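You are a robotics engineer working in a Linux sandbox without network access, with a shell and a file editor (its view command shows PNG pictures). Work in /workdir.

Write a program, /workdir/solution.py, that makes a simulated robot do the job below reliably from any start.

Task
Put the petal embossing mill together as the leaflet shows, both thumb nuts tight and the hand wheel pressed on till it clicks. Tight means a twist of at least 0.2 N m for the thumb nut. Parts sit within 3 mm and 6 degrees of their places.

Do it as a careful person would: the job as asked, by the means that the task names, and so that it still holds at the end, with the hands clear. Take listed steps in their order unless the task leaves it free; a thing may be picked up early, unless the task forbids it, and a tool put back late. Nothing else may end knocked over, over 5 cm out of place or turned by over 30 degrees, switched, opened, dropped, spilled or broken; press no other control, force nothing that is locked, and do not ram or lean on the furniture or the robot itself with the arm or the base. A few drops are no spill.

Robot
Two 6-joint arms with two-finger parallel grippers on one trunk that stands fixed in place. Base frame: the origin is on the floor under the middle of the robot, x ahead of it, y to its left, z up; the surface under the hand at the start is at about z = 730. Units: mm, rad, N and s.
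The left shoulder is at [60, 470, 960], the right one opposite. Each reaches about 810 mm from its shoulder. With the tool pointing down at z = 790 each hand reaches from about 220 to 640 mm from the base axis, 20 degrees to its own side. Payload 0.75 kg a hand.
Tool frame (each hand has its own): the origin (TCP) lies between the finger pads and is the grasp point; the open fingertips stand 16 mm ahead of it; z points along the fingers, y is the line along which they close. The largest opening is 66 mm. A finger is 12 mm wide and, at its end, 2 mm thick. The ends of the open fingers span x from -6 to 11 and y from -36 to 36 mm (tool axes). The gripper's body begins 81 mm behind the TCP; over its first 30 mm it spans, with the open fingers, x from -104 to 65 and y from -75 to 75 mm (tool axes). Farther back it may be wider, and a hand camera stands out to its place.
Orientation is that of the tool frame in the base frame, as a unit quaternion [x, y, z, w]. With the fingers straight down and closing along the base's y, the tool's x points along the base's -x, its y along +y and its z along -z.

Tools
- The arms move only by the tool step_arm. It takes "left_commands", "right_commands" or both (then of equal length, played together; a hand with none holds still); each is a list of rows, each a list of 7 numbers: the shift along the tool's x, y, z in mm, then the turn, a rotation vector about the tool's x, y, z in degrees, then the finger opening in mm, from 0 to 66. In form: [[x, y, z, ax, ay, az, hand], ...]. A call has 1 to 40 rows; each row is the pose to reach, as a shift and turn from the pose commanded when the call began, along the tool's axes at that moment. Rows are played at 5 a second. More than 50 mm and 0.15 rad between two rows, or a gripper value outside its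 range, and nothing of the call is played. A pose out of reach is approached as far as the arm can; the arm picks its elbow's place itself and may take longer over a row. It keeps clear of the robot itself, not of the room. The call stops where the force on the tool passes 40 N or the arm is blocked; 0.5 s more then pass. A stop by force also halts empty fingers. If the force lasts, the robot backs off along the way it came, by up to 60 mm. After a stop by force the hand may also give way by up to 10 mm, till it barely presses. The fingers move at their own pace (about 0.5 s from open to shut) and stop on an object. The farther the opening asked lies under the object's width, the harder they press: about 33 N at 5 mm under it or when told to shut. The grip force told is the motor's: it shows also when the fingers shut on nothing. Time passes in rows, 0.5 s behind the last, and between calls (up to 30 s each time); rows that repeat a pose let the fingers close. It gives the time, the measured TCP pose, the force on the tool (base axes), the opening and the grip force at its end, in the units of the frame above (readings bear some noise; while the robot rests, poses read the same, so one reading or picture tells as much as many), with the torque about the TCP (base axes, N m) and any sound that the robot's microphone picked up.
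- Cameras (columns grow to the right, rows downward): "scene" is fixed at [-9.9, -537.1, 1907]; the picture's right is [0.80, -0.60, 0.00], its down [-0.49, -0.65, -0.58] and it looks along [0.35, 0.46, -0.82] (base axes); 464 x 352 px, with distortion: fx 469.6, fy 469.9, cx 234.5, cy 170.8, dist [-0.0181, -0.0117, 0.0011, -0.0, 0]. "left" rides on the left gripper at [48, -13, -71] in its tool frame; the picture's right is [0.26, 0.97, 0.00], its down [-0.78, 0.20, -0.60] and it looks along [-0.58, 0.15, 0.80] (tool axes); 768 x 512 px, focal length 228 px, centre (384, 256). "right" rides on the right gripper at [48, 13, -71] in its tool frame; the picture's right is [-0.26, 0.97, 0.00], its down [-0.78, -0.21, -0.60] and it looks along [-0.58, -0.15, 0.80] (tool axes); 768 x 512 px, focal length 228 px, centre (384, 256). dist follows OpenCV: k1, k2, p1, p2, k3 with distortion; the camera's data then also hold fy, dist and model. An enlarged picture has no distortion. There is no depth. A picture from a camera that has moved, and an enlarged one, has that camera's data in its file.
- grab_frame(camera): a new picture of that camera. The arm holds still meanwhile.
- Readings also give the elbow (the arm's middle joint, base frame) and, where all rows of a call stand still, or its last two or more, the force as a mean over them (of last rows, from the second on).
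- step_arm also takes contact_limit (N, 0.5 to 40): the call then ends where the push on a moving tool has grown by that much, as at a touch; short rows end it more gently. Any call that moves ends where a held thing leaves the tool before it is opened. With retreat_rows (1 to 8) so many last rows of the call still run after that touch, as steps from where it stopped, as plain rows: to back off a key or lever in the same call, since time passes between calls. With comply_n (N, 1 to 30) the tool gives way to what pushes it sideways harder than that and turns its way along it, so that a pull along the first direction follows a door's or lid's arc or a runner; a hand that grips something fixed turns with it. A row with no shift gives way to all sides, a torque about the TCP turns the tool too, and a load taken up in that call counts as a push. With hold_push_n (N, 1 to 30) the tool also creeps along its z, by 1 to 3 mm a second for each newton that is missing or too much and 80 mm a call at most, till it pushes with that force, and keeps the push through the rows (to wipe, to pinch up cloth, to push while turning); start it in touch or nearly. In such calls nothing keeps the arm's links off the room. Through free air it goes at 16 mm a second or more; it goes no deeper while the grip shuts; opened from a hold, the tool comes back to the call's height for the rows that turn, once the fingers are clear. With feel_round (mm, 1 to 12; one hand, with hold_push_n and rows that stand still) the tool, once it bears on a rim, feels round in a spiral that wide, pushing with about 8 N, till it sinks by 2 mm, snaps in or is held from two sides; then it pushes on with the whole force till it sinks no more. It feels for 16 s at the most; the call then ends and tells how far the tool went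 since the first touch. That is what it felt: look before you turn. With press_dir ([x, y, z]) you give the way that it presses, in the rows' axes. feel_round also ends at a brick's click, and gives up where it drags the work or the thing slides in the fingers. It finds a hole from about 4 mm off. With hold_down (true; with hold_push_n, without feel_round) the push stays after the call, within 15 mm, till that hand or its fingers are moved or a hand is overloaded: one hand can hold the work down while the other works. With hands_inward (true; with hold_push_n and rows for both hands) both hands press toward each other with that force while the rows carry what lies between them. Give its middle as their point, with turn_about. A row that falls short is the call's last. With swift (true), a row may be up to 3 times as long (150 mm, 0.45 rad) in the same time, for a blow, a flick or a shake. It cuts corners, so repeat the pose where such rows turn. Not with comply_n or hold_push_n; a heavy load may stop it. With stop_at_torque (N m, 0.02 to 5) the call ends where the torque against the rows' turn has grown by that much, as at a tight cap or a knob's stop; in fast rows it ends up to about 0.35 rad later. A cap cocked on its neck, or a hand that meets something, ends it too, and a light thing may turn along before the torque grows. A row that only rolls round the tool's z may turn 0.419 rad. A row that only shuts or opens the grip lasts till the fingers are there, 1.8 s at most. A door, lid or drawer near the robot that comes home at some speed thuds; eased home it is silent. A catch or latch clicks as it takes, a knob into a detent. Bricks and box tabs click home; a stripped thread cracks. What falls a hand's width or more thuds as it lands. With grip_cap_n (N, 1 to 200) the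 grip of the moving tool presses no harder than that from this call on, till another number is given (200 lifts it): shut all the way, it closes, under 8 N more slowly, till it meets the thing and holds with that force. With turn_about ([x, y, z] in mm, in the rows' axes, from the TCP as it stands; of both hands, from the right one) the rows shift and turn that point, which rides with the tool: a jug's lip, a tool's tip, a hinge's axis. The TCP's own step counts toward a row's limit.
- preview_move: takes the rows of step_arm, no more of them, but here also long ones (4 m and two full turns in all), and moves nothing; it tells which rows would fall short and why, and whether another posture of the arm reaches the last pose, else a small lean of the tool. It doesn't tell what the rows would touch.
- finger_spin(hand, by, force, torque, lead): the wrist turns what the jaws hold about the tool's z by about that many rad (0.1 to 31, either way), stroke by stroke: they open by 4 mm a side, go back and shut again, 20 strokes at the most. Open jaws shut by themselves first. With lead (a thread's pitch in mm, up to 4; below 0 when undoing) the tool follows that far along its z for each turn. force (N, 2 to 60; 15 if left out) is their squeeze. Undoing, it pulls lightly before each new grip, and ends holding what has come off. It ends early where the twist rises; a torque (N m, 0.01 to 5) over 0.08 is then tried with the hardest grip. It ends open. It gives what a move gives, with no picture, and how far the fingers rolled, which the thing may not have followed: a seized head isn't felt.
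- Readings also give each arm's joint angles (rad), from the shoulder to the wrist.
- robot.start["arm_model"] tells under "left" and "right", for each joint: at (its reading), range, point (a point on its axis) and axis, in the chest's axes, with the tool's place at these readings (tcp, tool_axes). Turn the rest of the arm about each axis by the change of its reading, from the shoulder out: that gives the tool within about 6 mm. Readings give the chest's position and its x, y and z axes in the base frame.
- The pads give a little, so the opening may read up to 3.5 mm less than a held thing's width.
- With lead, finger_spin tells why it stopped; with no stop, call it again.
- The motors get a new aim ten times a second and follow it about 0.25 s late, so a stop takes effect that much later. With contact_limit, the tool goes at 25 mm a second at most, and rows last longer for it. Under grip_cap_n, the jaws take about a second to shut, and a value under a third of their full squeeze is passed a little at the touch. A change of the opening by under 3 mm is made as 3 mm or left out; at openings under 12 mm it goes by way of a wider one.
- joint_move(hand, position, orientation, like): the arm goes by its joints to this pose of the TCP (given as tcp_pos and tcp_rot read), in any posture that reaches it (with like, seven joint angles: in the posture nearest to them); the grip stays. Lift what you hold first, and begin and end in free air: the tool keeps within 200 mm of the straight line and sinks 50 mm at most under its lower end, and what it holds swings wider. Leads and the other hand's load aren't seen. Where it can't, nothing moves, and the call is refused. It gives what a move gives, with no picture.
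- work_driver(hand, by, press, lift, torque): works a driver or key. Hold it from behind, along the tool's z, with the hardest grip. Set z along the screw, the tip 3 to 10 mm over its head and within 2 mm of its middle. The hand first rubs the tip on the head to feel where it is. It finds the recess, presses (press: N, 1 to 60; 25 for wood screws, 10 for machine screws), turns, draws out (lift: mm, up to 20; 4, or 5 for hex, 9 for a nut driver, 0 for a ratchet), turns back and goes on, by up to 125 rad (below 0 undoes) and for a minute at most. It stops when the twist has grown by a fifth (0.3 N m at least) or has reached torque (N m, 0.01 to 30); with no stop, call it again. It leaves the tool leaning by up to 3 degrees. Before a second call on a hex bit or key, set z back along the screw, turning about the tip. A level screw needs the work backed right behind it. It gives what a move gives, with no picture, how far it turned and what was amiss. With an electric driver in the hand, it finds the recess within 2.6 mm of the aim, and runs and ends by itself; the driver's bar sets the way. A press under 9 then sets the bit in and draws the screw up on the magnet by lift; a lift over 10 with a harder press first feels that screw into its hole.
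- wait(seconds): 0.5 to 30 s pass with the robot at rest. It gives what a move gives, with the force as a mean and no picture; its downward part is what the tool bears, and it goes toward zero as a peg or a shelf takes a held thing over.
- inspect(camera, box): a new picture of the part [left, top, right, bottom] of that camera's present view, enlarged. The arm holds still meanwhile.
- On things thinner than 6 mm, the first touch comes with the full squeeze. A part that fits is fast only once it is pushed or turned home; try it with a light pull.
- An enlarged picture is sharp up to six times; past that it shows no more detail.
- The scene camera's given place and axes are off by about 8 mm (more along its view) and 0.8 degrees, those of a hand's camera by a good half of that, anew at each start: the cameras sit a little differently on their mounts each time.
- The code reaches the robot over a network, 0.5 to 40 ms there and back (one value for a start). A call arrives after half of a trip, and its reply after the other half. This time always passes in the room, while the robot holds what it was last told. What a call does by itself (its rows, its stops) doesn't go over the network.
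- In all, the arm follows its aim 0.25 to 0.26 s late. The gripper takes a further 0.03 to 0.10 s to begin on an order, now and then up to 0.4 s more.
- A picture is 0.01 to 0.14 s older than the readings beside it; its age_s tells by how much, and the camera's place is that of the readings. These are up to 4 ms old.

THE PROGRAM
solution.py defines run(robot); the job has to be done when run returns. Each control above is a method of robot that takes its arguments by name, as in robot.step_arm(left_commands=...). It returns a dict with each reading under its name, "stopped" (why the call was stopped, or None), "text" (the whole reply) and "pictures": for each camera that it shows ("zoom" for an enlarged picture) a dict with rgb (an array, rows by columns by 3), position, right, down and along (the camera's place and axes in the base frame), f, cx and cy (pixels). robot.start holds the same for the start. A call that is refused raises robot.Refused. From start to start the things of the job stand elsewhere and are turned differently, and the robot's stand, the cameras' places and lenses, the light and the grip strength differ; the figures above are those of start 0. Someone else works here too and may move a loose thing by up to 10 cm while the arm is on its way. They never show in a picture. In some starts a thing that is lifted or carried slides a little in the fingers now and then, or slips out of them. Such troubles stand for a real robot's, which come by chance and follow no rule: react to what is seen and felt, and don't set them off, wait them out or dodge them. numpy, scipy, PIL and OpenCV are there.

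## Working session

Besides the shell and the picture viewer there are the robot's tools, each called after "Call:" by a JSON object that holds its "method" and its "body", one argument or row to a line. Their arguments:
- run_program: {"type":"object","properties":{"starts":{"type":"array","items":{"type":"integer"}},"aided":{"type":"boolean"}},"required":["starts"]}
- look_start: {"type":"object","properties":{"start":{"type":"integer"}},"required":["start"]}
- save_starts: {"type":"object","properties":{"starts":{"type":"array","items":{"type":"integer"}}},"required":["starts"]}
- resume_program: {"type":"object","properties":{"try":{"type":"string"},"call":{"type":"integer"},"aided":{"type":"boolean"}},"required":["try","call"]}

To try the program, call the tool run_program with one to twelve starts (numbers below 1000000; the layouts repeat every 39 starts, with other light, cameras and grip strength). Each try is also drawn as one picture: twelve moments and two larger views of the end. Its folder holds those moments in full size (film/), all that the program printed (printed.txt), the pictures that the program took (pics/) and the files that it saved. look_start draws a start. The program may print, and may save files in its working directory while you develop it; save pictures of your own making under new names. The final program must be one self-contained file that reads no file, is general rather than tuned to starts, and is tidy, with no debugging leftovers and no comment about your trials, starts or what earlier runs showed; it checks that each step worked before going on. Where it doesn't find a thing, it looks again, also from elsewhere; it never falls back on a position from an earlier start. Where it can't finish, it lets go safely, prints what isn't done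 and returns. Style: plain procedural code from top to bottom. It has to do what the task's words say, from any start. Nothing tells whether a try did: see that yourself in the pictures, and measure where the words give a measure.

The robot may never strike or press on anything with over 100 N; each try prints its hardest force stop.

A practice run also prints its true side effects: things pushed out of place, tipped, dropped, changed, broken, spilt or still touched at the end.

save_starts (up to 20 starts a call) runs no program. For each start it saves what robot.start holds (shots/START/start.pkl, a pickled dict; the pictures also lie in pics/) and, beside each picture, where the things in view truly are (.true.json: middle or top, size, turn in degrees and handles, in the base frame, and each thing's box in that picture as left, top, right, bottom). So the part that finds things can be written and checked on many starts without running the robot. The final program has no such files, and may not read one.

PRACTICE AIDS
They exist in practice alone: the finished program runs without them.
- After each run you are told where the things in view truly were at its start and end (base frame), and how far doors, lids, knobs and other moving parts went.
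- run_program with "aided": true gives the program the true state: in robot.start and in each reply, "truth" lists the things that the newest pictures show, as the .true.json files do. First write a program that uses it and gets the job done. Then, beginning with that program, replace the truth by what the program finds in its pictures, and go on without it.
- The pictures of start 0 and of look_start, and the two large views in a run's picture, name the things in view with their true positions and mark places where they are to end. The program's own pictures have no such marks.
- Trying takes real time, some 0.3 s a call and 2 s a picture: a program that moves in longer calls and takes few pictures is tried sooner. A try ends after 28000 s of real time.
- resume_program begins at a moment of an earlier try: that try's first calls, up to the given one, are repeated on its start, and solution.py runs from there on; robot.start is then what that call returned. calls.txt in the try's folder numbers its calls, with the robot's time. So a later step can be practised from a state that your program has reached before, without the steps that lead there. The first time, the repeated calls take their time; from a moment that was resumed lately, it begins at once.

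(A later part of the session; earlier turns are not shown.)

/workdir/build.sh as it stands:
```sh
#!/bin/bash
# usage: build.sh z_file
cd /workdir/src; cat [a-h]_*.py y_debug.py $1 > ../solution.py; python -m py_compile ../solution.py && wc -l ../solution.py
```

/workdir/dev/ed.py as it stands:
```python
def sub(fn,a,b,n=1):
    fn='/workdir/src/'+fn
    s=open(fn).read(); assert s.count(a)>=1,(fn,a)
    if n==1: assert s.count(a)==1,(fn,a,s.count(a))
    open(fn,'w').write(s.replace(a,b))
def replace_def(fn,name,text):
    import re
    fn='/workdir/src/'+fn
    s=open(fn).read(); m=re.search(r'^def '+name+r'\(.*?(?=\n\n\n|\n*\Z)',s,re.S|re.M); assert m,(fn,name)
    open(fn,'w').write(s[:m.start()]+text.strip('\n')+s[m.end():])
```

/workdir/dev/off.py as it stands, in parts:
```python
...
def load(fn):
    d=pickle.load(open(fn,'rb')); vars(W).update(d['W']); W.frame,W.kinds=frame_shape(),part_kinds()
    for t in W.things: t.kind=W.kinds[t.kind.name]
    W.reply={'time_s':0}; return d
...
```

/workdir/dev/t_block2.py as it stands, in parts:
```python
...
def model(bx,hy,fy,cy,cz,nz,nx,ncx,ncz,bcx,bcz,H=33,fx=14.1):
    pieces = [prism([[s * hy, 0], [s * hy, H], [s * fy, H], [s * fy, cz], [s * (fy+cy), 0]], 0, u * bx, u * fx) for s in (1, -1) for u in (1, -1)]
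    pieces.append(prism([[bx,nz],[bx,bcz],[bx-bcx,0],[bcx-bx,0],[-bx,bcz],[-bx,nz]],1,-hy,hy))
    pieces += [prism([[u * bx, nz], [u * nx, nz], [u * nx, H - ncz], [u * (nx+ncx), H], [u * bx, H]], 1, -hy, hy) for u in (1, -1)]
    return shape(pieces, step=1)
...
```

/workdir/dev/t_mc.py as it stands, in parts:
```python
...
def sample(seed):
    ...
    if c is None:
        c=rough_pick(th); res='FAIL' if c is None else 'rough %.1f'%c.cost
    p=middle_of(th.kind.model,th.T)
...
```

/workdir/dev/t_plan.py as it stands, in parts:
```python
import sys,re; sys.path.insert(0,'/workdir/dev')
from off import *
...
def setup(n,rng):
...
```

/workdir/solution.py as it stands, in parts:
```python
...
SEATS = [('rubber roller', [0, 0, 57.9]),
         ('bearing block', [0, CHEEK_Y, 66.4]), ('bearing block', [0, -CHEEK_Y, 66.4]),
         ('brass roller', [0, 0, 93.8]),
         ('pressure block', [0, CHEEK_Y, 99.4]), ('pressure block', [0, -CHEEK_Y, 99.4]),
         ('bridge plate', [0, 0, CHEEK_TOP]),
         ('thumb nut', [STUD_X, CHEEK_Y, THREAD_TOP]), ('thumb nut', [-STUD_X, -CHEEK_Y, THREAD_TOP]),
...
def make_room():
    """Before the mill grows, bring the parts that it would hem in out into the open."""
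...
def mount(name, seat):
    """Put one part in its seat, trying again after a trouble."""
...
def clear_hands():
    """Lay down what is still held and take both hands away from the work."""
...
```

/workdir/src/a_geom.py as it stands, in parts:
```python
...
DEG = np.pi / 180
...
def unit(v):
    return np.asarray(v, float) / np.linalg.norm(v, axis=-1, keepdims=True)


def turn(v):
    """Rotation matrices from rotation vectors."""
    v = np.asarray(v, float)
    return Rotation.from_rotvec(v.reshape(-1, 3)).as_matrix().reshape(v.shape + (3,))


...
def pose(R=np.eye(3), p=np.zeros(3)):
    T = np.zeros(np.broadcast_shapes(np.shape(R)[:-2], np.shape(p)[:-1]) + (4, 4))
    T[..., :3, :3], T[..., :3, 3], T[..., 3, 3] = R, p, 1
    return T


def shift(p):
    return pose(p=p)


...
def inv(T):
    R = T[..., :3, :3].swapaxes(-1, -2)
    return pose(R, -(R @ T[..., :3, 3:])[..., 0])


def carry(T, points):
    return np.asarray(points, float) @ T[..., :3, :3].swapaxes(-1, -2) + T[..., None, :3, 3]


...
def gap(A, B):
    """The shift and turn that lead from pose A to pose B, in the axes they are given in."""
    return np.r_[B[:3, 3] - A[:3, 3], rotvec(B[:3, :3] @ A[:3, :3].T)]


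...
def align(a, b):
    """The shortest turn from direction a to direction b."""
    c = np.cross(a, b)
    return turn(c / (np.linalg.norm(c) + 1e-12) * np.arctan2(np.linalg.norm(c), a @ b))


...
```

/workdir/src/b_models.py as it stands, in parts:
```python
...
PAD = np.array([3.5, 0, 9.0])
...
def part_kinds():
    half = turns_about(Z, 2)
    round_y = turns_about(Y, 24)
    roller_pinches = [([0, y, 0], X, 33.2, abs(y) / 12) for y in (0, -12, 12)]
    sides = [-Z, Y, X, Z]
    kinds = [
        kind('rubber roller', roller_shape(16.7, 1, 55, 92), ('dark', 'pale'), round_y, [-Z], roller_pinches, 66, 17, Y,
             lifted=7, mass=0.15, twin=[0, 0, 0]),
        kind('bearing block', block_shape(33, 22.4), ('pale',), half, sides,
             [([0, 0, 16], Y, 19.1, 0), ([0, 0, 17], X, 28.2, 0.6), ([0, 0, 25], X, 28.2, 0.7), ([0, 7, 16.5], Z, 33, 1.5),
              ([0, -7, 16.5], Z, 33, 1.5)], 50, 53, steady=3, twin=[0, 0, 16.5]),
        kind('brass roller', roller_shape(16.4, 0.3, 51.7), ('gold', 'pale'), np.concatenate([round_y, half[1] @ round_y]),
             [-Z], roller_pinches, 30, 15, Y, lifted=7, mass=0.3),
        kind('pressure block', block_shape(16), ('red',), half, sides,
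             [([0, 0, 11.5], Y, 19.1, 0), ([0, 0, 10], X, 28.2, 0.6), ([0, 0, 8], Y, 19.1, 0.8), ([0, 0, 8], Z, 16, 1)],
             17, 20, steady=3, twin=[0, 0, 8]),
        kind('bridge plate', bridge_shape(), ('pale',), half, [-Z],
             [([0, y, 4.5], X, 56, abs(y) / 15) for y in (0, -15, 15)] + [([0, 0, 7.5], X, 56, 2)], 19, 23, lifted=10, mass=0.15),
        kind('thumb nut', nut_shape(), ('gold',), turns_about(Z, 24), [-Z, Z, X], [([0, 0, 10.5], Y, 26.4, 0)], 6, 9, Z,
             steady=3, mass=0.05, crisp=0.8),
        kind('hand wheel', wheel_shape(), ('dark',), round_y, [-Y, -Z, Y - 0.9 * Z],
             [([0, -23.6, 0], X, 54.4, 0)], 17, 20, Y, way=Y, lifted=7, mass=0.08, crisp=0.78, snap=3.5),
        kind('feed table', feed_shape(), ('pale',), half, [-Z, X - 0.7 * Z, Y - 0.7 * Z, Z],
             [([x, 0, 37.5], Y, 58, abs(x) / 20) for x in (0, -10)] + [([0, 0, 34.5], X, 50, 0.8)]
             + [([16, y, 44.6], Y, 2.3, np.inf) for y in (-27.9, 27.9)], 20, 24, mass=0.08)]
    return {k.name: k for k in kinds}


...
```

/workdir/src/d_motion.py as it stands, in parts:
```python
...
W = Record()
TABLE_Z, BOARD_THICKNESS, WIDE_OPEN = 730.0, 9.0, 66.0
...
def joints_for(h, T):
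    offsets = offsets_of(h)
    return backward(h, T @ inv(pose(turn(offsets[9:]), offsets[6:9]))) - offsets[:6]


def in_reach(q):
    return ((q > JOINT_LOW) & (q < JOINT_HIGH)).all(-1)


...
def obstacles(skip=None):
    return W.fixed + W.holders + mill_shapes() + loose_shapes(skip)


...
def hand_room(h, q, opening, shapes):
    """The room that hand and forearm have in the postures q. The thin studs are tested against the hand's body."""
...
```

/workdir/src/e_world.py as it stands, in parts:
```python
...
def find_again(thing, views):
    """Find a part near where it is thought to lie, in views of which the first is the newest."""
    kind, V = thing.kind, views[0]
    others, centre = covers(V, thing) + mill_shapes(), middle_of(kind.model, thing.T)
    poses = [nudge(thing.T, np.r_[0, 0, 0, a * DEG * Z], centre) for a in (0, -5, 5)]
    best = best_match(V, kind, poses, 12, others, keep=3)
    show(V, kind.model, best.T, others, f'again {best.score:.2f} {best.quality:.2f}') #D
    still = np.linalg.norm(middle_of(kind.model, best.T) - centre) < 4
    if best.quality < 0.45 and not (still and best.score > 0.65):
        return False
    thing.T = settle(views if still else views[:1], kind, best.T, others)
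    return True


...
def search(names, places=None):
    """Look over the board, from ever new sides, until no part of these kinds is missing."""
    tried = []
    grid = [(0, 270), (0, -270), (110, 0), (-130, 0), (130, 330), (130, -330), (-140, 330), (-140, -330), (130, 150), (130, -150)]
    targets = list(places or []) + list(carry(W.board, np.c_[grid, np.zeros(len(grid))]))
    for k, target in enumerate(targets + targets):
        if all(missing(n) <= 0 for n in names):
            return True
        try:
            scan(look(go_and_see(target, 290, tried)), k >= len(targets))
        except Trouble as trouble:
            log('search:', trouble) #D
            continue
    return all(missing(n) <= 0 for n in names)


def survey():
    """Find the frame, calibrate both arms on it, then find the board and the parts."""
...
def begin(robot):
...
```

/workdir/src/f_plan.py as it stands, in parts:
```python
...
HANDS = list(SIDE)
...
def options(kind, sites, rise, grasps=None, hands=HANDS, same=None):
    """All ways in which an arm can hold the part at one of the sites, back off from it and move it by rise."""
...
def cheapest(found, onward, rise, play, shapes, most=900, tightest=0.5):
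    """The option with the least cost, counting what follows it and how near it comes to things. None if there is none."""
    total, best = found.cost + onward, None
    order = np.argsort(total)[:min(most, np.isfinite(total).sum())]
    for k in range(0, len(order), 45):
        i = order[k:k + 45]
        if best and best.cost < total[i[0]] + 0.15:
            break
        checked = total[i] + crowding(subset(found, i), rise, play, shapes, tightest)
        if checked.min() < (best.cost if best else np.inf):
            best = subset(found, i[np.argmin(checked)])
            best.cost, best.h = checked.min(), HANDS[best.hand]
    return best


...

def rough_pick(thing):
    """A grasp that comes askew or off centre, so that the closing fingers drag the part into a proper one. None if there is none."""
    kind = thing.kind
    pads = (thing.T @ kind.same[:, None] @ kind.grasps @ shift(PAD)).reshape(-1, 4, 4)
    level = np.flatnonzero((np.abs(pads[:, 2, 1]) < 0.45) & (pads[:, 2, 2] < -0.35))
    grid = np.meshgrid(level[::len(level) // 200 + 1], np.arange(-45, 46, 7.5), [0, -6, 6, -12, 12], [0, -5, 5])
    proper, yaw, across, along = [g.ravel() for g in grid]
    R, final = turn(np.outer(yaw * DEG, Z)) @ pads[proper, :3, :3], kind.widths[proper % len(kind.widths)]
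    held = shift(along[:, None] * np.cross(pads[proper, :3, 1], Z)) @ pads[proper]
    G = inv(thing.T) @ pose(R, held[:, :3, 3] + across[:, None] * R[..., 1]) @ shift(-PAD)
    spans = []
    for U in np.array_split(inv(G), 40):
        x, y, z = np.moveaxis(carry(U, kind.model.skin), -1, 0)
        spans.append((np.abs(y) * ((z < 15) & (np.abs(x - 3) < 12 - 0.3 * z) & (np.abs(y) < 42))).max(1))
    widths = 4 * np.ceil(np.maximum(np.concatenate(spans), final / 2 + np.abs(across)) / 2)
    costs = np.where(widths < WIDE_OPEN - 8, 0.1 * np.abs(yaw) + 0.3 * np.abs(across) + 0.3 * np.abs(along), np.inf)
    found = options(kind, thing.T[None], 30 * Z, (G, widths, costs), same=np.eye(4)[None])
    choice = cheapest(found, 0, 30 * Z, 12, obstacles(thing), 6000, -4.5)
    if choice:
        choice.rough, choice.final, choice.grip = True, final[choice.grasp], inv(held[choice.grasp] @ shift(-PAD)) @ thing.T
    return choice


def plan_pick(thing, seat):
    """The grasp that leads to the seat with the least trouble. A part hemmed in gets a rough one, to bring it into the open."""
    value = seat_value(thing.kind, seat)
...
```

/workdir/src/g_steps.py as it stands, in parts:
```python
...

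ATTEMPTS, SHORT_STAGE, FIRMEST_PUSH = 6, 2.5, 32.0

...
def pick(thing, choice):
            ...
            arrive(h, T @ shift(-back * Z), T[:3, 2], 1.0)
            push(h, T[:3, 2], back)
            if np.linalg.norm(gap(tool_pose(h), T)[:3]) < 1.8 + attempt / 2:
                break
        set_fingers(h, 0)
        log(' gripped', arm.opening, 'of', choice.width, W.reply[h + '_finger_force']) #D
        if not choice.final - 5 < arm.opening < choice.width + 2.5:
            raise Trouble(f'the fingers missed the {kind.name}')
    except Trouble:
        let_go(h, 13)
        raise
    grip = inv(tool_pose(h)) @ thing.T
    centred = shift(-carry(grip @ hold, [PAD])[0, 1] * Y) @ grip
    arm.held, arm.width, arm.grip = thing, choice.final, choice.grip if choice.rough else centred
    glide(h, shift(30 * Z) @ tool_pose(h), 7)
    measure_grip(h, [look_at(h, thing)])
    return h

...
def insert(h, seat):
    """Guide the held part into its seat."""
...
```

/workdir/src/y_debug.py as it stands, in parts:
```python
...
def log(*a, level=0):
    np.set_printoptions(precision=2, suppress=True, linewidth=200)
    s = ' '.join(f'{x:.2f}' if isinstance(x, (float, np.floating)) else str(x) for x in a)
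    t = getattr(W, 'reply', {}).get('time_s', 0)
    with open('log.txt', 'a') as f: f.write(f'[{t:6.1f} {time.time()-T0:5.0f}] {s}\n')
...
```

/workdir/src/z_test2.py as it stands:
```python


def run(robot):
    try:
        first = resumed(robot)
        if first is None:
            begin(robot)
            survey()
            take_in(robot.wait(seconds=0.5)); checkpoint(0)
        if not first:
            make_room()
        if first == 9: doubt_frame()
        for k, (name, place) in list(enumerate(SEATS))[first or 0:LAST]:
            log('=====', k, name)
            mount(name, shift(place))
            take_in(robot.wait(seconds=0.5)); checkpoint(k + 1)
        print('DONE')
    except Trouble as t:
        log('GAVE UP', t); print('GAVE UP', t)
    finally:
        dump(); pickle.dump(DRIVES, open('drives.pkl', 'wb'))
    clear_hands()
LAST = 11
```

```bash
cd /workdir; cat > /tmp/e2.py <<'E'
import sys; sys.path.insert(0,'/workdir/dev')
from ed import *
replace_def('f_plan.py','rough_pick','''
def rough_pick(thing):
    """A grasp that comes askew or off centre, so that the closing fingers drag the part into a proper one. None if there is none."""
    kind, dice = thing.kind, np.random.default_rng(len(W.things))
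    pads = (thing.T @ kind.same[:, None] @ kind.grasps @ shift(PAD)).reshape(-1, 4, 4)
    proper = dice.choice(np.flatnonzero((np.abs(pads[:, 2, 1]) < 0.75) & (pads[:, 2, 2] < -0.1)), 150000)
    yaw, lean, across, along = dice.uniform(-1, 1, (4, len(proper))) ** [[1], [3], [3], [1]] * [[45 * DEG], [30 * DEG], [13], [6]]
    final = kind.widths[proper % len(kind.widths)]
    held = pads[proper] @ shift(np.c_[along, 0 * along, 0.4 * final * np.abs(lean)])
    R = turn(np.outer(yaw, Z)) @ held[:, :3, :3] @ turn(np.outer(lean, X))
    T = pose(R, held[:, :3, 3] + across[:, None] * R[..., 1]) @ shift(-PAD)
    widths = np.full(len(T), np.inf)
    for i in np.array_split(np.flatnonzero(np.any([in_reach(joints_for(h, T)) for h in HANDS], 0)), 100):
        x, y, z = np.moveaxis(carry(inv(T[i]) @ thing.T, kind.model.skin), -1, 0)
        span = (np.abs(y) * ((z < 15) & (np.abs(x - 3) < 12 - 0.3 * z) & (np.abs(y) < 42))).max(1)
        widths[i] = 4 * np.ceil(np.maximum(span, final[i] / 2 + np.abs(across[i])) / 2)
    i = np.flatnonzero(widths < WIDE_OPEN - 4)
    costs = (0.1 * np.abs(yaw) + 0.15 * np.abs(lean)) / DEG + 0.3 * np.abs(across) + 0.3 * np.abs(along)
    found = options(kind, thing.T[None], 30 * Z, (inv(thing.T) @ T[i], widths[i], costs[i]), same=np.eye(4)[None])
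    choice = cheapest(found, 0, 30 * Z, 12, obstacles(thing), 40000, -4.5)
    if choice:
        k = i[choice.grasp]
        choice.rough, choice.final, choice.grip = True, final[k], shift(PAD) @ inv(held[k]) @ thing.T
    return choice
''')
sub('f_plan.py','''    for k in range(0, len(order), 45):
        i = order[k:k + 45]
        if best and best.cost < total[i[0]] + 0.15:''','''    for i in np.split(order, np.cumsum(45 * 1.15 ** np.arange(40)).astype(int)):
        if not len(i) or (best and best.cost < total[i[0]] + 0.15):''')
sub('b_models.py','''([0, 0, 17], X, 28.2, 0.6), ([0, 0, 25], X, 28.2, 0.7), ([0, 7, 16.5], Z, 33, 1.5),
              ([0, -7, 16.5], Z, 33, 1.5)], 50''','''([0, 0, 17], X, 28.2, 0.6)]
             + [pinch for s in (1, -1) for pinch in (([0, 7.5 * s, 23], X, 28.2, 0.8), ([0, 7 * s, 16.5], Z, 33, 1.5))], 50''')
sub('b_models.py','''([0, 0, 10], X, 28.2, 0.6), ([0, 0, 8], Y, 19.1, 0.8), ([0, 0, 8], Z, 16, 1)],
             17, 20,''','''([0, 0, 8], Y, 19.1, 0.8), ([0, 0, 8], Z, 16, 1)]
             + [([0, y, 9], X, 28.2, 1.2) for y in (-7.5, 7.5)], 17, 20,''')
E
python /tmp/e2.py; ./build.sh z_test2.py; cat > dev/t_rough.py <<'E'
from t_mc import *
def tell(tag,th):
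    t0=time.time(); c=rough_pick(th)
    if c is None: print(tag,th.kind.name,'FAIL %.0fs'%(time.time()-t0),flush=True); return
    mis=gap(c.T@c.grip,th.T)
    print(tag,th.kind.name,c.h,'cost %.1f'%c.cost,'w',c.width,c.final,'z',c.T[:3,2],'y',c.T[:3,1],'turn',mis[3:]/DEG,'room %.1f'%hand_room(c.h,joints_for(c.h,c.T)[None],min(66,c.width+12),obstacles(th))[0],'%.0fs'%(time.time()-t0),flush=True)
seeds=[int(l.split()[0]) for l in open('/tmp/mc.txt') if 'FAIL' in l]+[int(l.split()[0]) for l in open('/tmp/mc.txt') if 'rough' in l][:8]
for s in seeds: tell(s,sample(s)[0])
for n,name,x in ((14,'feed table',600),(18,'feed table',600),(5,'pressure block',540)):
    setup(n,None); tell(f'L{n}',[t for t in W.things if t.kind.name==name and t.T[0,3]>x][0])
load('/workdir/runs/029_start3/state_5.pkl'); tell('s3',[t for t in W.things if t.kind.name=='pressure block' and t.seat is None][0])
load('/workdir/runs/030_start13/state.pkl'); k=W.kinds['bridge plate']
for c,up,yaw in (([596.64,251.33,751.54],[-0.26,0,.97],-2.17),([596.59,252.51,754.43],[.22,.09,.97],176.76)):
    th=Record(kind=k,T=pose(turn(yaw*DEG*Z)@align(unit(up),Z),c)@shift(-k.model.centre),seat=None); W.things=[t for t in W.things if t.kind.name!='bridge plate']+[th]; tell('s13',th)
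E
cd dev; python t_rough.py
```

```text
2030 ../solution.py
18 feed table right cost 5.6 w 24.0 2.3 z [ 0.34  0.71 -0.62] y [ 0.93 -0.14  0.35] turn [-11.26  18.27  57.25] room 14.4 4s
40 pressure block FAIL 0s
63 pressure block FAIL 0s
103 pressure block FAIL 0s
163 pressure block FAIL 0s
398 feed table right cost 5.0 w 8.0 2.3 z [ 0.37  0.4  -0.84] y [-0.15 -0.87 -0.48] turn [-25.91  12.44 -22.85] room 8.1 9s
434 feed table left cost 9.9 w 36.0 2.3 z [ 0.05 -0.9  -0.44] y [ 0.96  0.17 -0.23] turn [12.21 -8.12 67.57] room 2.4 13s
514 feed table left cost 12.3 w 32.0 2.3 z [ 0.24 -0.9  -0.37] y [ 0.95  0.29 -0.09] turn [ 4.2  -3.3  57.16] room 2.4 4s
22 thumb nut right cost 2.3 w 28.0 26.4 z [-0.03  0.71 -0.71] y [-1.   -0.05  0.  ] turn [ 0.01 -0.05  8.97] room 3.3 4s
25 pressure block right cost 18.7 w 40.0 19.1 z [ 0.13  0.6  -0.79] y [-0.99  0.11 -0.08] turn [-1.22  4.77 37.56] room -4.3 3s
31 pressure block right cost 2.6 w 32.0 19.1 z [ 0.61 -0.06 -0.79] y [-0.12 -0.99 -0.01] turn [ -0.8    0.26 -22.73] room 4.6 1s
38 bearing block right cost 1.7 w 32.0 28.2 z [ 0.16  0.59 -0.79] y [-0.97  0.26  0.  ] turn [-0.   -0.01 17.65] room 12.2 1s
115 thumb nut left cost 8.8 w 28.0 26.4 z [-0.19 -0.58 -0.79] y [ 0.95 -0.32  0.  ] turn [ 0.03  0.08 -5.22] room -1.7 23s
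125 pressure block right cost 12.1 w 36.0 19.1 z [ 0.12  0.6  -0.79] y [-0.98  0.19 -0.  ] turn [-0.01  0.11 33.67] room -2.3 3s
128 thumb nut left cost 5.3 w 28.0 26.4 z [-0.26 -0.66 -0.71] y [ 0.93 -0.37  0.  ] turn [ 0.03  0.17 22.57] room 0.4 21s
150 pressure block right cost 1.7 w 32.0 28.2 z [-0.15  0.48 -0.87] y [0.95 0.31 0.01] turn [-0.13  0.37  2.22] room 2.3 9s
L14 feed table left cost 2.6 w 8.0 2.3 z [ 0.46 -0.21 -0.86] y [-0.32 -0.94  0.06] turn [ 3.22 -0.8   7.93] room 2.7 2s
L18 feed table left cost 4.8 w 8.0 2.3 z [ 0.5  -0.09 -0.86] y [-0.05 -1.    0.08] turn [  4.48  -0.77 -15.95] room 1.1 4s
L5 pressure block left cost 10.6 w 32.0 19.1 z [ 0.13 -0.36 -0.92] y [-0.94 -0.33 -0.  ] turn [-0.02  0.03 25.89] room 0.5 5s
s3 pressure block FAIL 0s
s13 bridge plate left cost 2.8 w 60.0 56 z [-0.02 -0.49 -0.87] y [-0.99 -0.09  0.07] turn [-1.33 11.13 -7.1 ] room 2.8 0s
s13 bridge plate left cost 1.9 w 60.0 56 z [-0.04 -0.46 -0.89] y [-1.   -0.    0.04] turn [-0.38 10.29 -3.94] room 4.0 0s
```

```bash
cd /workdir; for r in runs/030_start{6,7,9,12,15,17,4,19}; do echo "$r"; grep -h "  stroke\|CHECKPOINT [89]" $r/log.txt | grep -B3 "CHECKPOINT" | grep stroke | sed -e 's/.*stroke \([-0-9.]*\).*twist \([-0-9.]*\) \([0-9.]*\) \(None\|stopped\).*/\1° tw \2 \4/' | tr '\n' ';'; echo; done; grep -h "  stroke" runs/030_start6/log.txt | tail -8 | cut -c1-330
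```

```text
runs/030_start6
-119.72° tw 0.07 None;-43.60° tw -0.33 stopped;-3.76° tw -0.43 stopped;-119.67° tw 0.01 None;-118.42° tw 0.34 None;-19.10° tw 0.04 stopped;
runs/030_start7
-119.37° tw 0.04 None;-67.90° tw -0.13 stopped;-22.87° tw -0.16 stopped;-119.17° tw 0.09 None;-59.74° tw -0.39 stopped;-17.24° tw -0.16 stopped;
runs/030_start9
-119.73° tw 0.03 None;-69.72° tw -0.09 stopped;-26.40° tw 0.01 stopped;-118.40° tw 0.23 None;-29.58° tw 0.04 stopped;-29.44° tw -0.03 stopped;
runs/030_start12
-179.50° tw 0.04 None;-48.17° tw -0.44 stopped;-7.93° tw -0.28 stopped;-133.85° tw 0.23 None;-14.38° tw -0.25 stopped;-18.05° tw -0.22 stopped;
runs/030_start15
-119.65° tw 0.00 None;-52.91° tw -0.14 stopped;-2.05° tw -0.11 stopped;-119.45° tw 0.02 None;-117.29° tw 0.48 None;-25.01° tw -0.09 stopped;
runs/030_start17
-119.50° tw -0.00 None;-41.10° tw -0.30 stopped;-4.80° tw -0.35 stopped;-120.97° tw -0.16 None;-21.96° tw -0.03 stopped;-21.13° tw -0.02 stopped;
runs/030_start4
-179.84° tw 0.01 None;-44.62° tw -0.19 stopped;-49.50° tw -0.18 stopped;-179.69° tw 0.05 None;-32.58° tw -0.13 stopped;-35.27° tw -0.37 stopped;
runs/030_start19
-179.42° tw 0.10 None;-36.17° tw -0.10 stopped;-36.81° tw -0.09 stopped;-134.67° tw -0.01 None;-24.07° tw -0.30 stopped;-28.14° tw -0.28 stopped;
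[ 950.2  1819]   stroke -119.87 miss [ 0.39 -0.66 -0.85] [-0.02  0.11 -0.13] F [-11.2, -18.9, 1.0] M [0.38, -0.06, 0.13] twist -0.09 25.80 None
[ 963.4  1850]   stroke -119.49 miss [-0.98  0.37 -1.01] [-0.24  0.42 -0.51] F [-8.8, -15.0, 0.5] M [0.38, 0.09, 0.15] twist -0.06 24.10 None
[ 977.1  1881]   stroke -119.85 miss [-0.36 -0.52 -1.23] [-0.17  0.16 -0.15] F [-11.0, -17.8, 0.7] M [0.44, -0.04, 0.1] twist -0.15 24.50 None
[ 990.9  1913]   stroke -119.23 miss [ 0.62 -0.52 -0.72] [-0.03  0.01 -0.77] F [-10.8, -18.0, 1.4] M [0.19, 0.11, 0.19] twist 0.10 25.80 None
[1004.4  1945]   stroke -119.85 miss [-0.13 -0.67 -0.99] [-0.12  0.38 -0.15] F [-9.1, -15.9, 0.6] M [0.33, -0.03, 0.13] twist -0.06 25.50 None
[1017.6  1979]   stroke -119.67 miss [ 0.64 -0.62 -0.85] [ 0.06  0.09 -0.33] F [-13.1, -18.7, 2.2] M [0.38, 0.0, 0.22] twist 0.01 24.10 None
[1033.1  2014]   stroke -118.42 miss [-0.54 -0.77 -0.91] [ 0.67  0.21 -1.58] F [-10.2, -17.5, 0.7] M [0.28, -0.03, 0.5] twist 0.34 25.50 None
[1042.8  2033]   stroke -19.10 miss [-0.58  1.99 -1.4 ] [   1.01    1.   -100.9 ] F [-9.4, -5.2, -5.8] M [0.08, -0.39, -0.18] twist 0.04 24.10 stopped in row 5 (right hand): the torque grew by the amount asked; the commanded pose is now the measured one
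```

```bash
cd /workdir; python - <<'E'
import glob,re
tot=0;false=0
for f in sorted(glob.glob('runs/0[23][09]_start*/log.txt')):
    if f[5:8] not in('029','030'): continue
    seq=[];out=[]
    for l in open(f):
        m=re.search(r'  stroke (\S+) .*twist (\S+) \S+ (\S+)',l)
        if m: seq.append((float(m[1]),float(m[2]),m[3]!='None'))
        if 'CHECKPOINT' in l and seq:
            s=''.join('S' if x[2] else 'T' if x[1]>0.28 else '.' for x in seq); out.append(f'{sum(x[0] for x in seq)/360:.1f} {s}'); seq=[]
    print(f[5:17],' | '.join(out))
E
```

```text
029_start0/l -7.3 ...................................SS | -7.5 .....................................S...T....SS
029_start1/l -6.1 ..................SS | -6.3 .........................SS
029_start10/ -6.1 ............SS | -6.1 ............SS
029_start11/ -6.4 ................SSSSSS | -6.3 .....................SS
029_start14/ -6.3 .....................SS | -6.1 ........................SS
029_start16/ -6.2 ............SS | -6.6 ............ST
029_start18/ -6.1 ....................SS | -6.2 ........................SS
029_start19/ -6.2 ............SS | -6.1 ................SS
029_start2/l -6.1 ............SS | -6.1 ............SS
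029_start3/l 
029_start4/l 
029_start5/l -6.1 ..................SS | -6.2 ..................SS
030_start12/ -6.1 ............SS | -6.1 ................SS
030_start13/ 
030_start15/ -6.1 ..................SS | -6.4 ..................TS
030_start17/ -6.1 ..................SS | -6.1 ..................SS
030_start19/ -6.2 ............SS | -6.1 ................SS
030_start4/l -6.3 ............SS | -6.2 ............SS
030_start6/l -6.1 ..................SS | -6.4 ..................TS
030_start7/l -6.2 ..................SS | -6.2 ..................SS
030_start8/l 
030_start9/l -6.3 ..................SS | -6.8 ..................T.SS
```

```bash
cd /workdir; cat > /tmp/e3.py <<'E'
import sys; sys.path.insert(0,'/workdir/dev')
from ed import *
sub('e_world.py',"if best.quality < 0.45 and not (still and best.score > 0.65):","if best.quality < 0.45 and best.score < (0.65 if still else 0.9):")
sub('g_steps.py',"ATTEMPTS, SHORT_STAGE, FIRMEST_PUSH = 6,","ATTEMPTS, SHORT_STAGE, FIRMEST_PUSH = 8,")
E
python /tmp/e3.py; cat > src/z_final.py <<'E'


def run(robot):
    done = 0
    try:
        begin(robot)
        survey()
        make_room()
        for name, place in SEATS:
            mount(name, shift(place))
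            done += 1
        print('The mill is put together.')
    except Trouble as trouble:
        print(f'Stopped, as {trouble}. Not done: {", ".join(name for name, _ in SEATS[done:])}.')
    clear_hands()
E
cat > build_final.sh <<'E'
#!/bin/bash
cd /workdir/src; cat [a-h]_*.py z_final.py | grep -v '#D$' | python -c "
import sys,re
s=sys.stdin.read()
s=re.sub(r'except Trouble as trouble:\n(\s+)(continue|recover\(\)|troubles)',r'except Trouble:\n\1\2',s)
open('${1:-/workdir/solution.py}','w').write(s)"
python -m py_compile ${1:-/workdir/solution.py} && wc -l ${1:-/workdir/solution.py}
E
chmod +x build_final.sh; ./build_final.sh /tmp/final.py; grep -n "log(\|show(\|keep(\|as trouble\|W.reply" /tmp/final.py; python -m pyflakes /tmp/final.py 2>&1 | head; ./build.sh z_test2.py; cp solution.py dev/sol_031.py; cd dev; timeout 550 python t_plan.py 0 3 4 5 8 11 14 16 2>&1 | cut -c1-420
```

```text
1926 /tmp/final.py
558:    light = np.log(cv2.GaussianBlur(rgb.astype(np.float32), (0, 0), 0.8) + 6)
1924:    except Trouble as trouble:
python3.13: No module named pyflakes
2030 ../solution.py
0 [560.  30.] 13s OUT pres r3.3 True to [ 395. -130.] | rubb:l2.2,>1.5/33d | bear:l6.4,l1.2,>0.8/30d | bear:r2.2,>1.7/38d | bras:r5.5,>4.4/60d | pres:l2.6,>1.9/22d | pres:r3.1,>2.4/37d | brid:l3.3,>2.1/45d | thum:l1.4,>0.5/30d | thum:r1.4,>0.6/30d | hand:r0.6,>0.3/33d | feed:l0.8,>0.5/30d
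3 [510.  30.] 16s OUT pres r3.0 True to [345. 110.] | rubb:l1.1,>0.4/21d | bear:l1.6,>0.8/15d | bear:r1.5,>1.1/30d | bras:r2.4,>1.6/41d | pres:l1.7,>1.3/15d | pres:r2.5,>1.6/37d | brid:l1.0,>0.5/37d | thum:l1.2,>0.2/23d | thum:r1.2,>0.2/23d | hand:r0.4,>0.2/21d | feed:r1.2,>0.8/37d
/workdir/dev/t_plan.py:47: RuntimeWarning: invalid value encountered in arccos
  i=np.argmin(f.cost); steps.append(f'>{f.cost[i]:.1f}/{np.arccos(-f.T[i,2,2])/DEG:.0f}d'); arm.held=None; break
4 [410. 180.] 38s OUT pres l3.3 True to [356. 493.] | rubb:l0.7,>0.1/17d | bear:l0.6,>0.4/8d | bear:l0.5,>0.4/8d | bras:l1.9,>0.3/33d | pres:l6.2,l1.1,>0.8/0d | pres:r4.2,l1.2,>0.8/nand | brid:l0.2,>0.1/nand | thum:l1.1,>0.1/22d | thum:l0.5,>0.0/nand | hand:r0.6,>0.4/33d | feed:l4.1,>0.8/45d
5 [460.  30.] 25s OUT pres l10.6 True to [410. 270.] | rubb:l1.0,>0.3/21d | bear:l0.9,>0.6/23d | bear:r0.9,>0.6/23d | bras:r1.6,>0.8/37d | pres:l1.2,>1.0/7d | pres:l3.2,>2.2/38d | brid:l0.5,>0.3/22d | thum:l0.8,>0.1/7d | thum:r0.9,>0.3/15d | hand:r0.4,>0.2/21d | feed:r2.8,>1.4/15d
8 [410.  30.] 25s rubb:l0.8,>0.3/17d | bear:l0.6,>0.4/8d | bear:r0.6,>0.5/8d | bras:r1.2,>0.4/27d | pres:l1.1,>0.8/0d | pres:r6.6,r1.4,>1.1/7d | brid:l0.3,>0.2/7d | thum:l1.6,>0.5/38d | thum:r0.9,>0.1/15d | hand:r0.4,>0.1/21d | feed:r0.5,>0.4/15d
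11 [510. 130.] 36s rubb:l0.7,>0.2/17d | bear:l0.5,>0.4/8d | bear:r4.3,l0.8,>0.6/22d | bras:r4.2,l0.7,>0.3/27d | pres:l1.3,>0.9/8d | pres:r5.6,l2.1,>1.4/22d | brid:l0.4,>0.2/15d | thum:r4.6,l0.7,>0.0/8d | thum:l1.2,>0.1/23d | hand:r0.7,>0.4/37d | feed:l0.3,>0.2/15d
14 [510.  30.] 29s OUT feed l2.6 True to [345. -50.] | rubb:l1.3,>0.4/21d | bear:l0.6,>0.6/15d | bear:l4.0,>2.3/52d | bras:r2.4,>1.6/41d | pres:l1.6,>1.3/15d | pres:r13.1,r7.7,r2.5,>1.7/30d | brid:l1.0,>0.5/37d | thum:r3.9,l1.2,>0.2/23d | thum:r1.1,>0.4/22d | hand:r0.4,>0.2/21d | feed:l0.4,>0.2/22d
16 [410. 130.] 39s OUT pres l2.8 True to [245.  10.] | rubb:l0.7,>0.1/17d | bear:l0.4,>0.4/7d | bear:l0.9,>0.6/23d | bras:r3.6,>2.7/47d | pres:l1.7,>0.9/8d | pres:l1.2,>0.9/0d | brid:l0.2,>0.1/nand | thum:l0.4,>0.0/0d | thum:r1.4,>0.5/30d | hand:r0.4,>0.1/21d | feed:r3.4,l0.4,>0.2/15d
```

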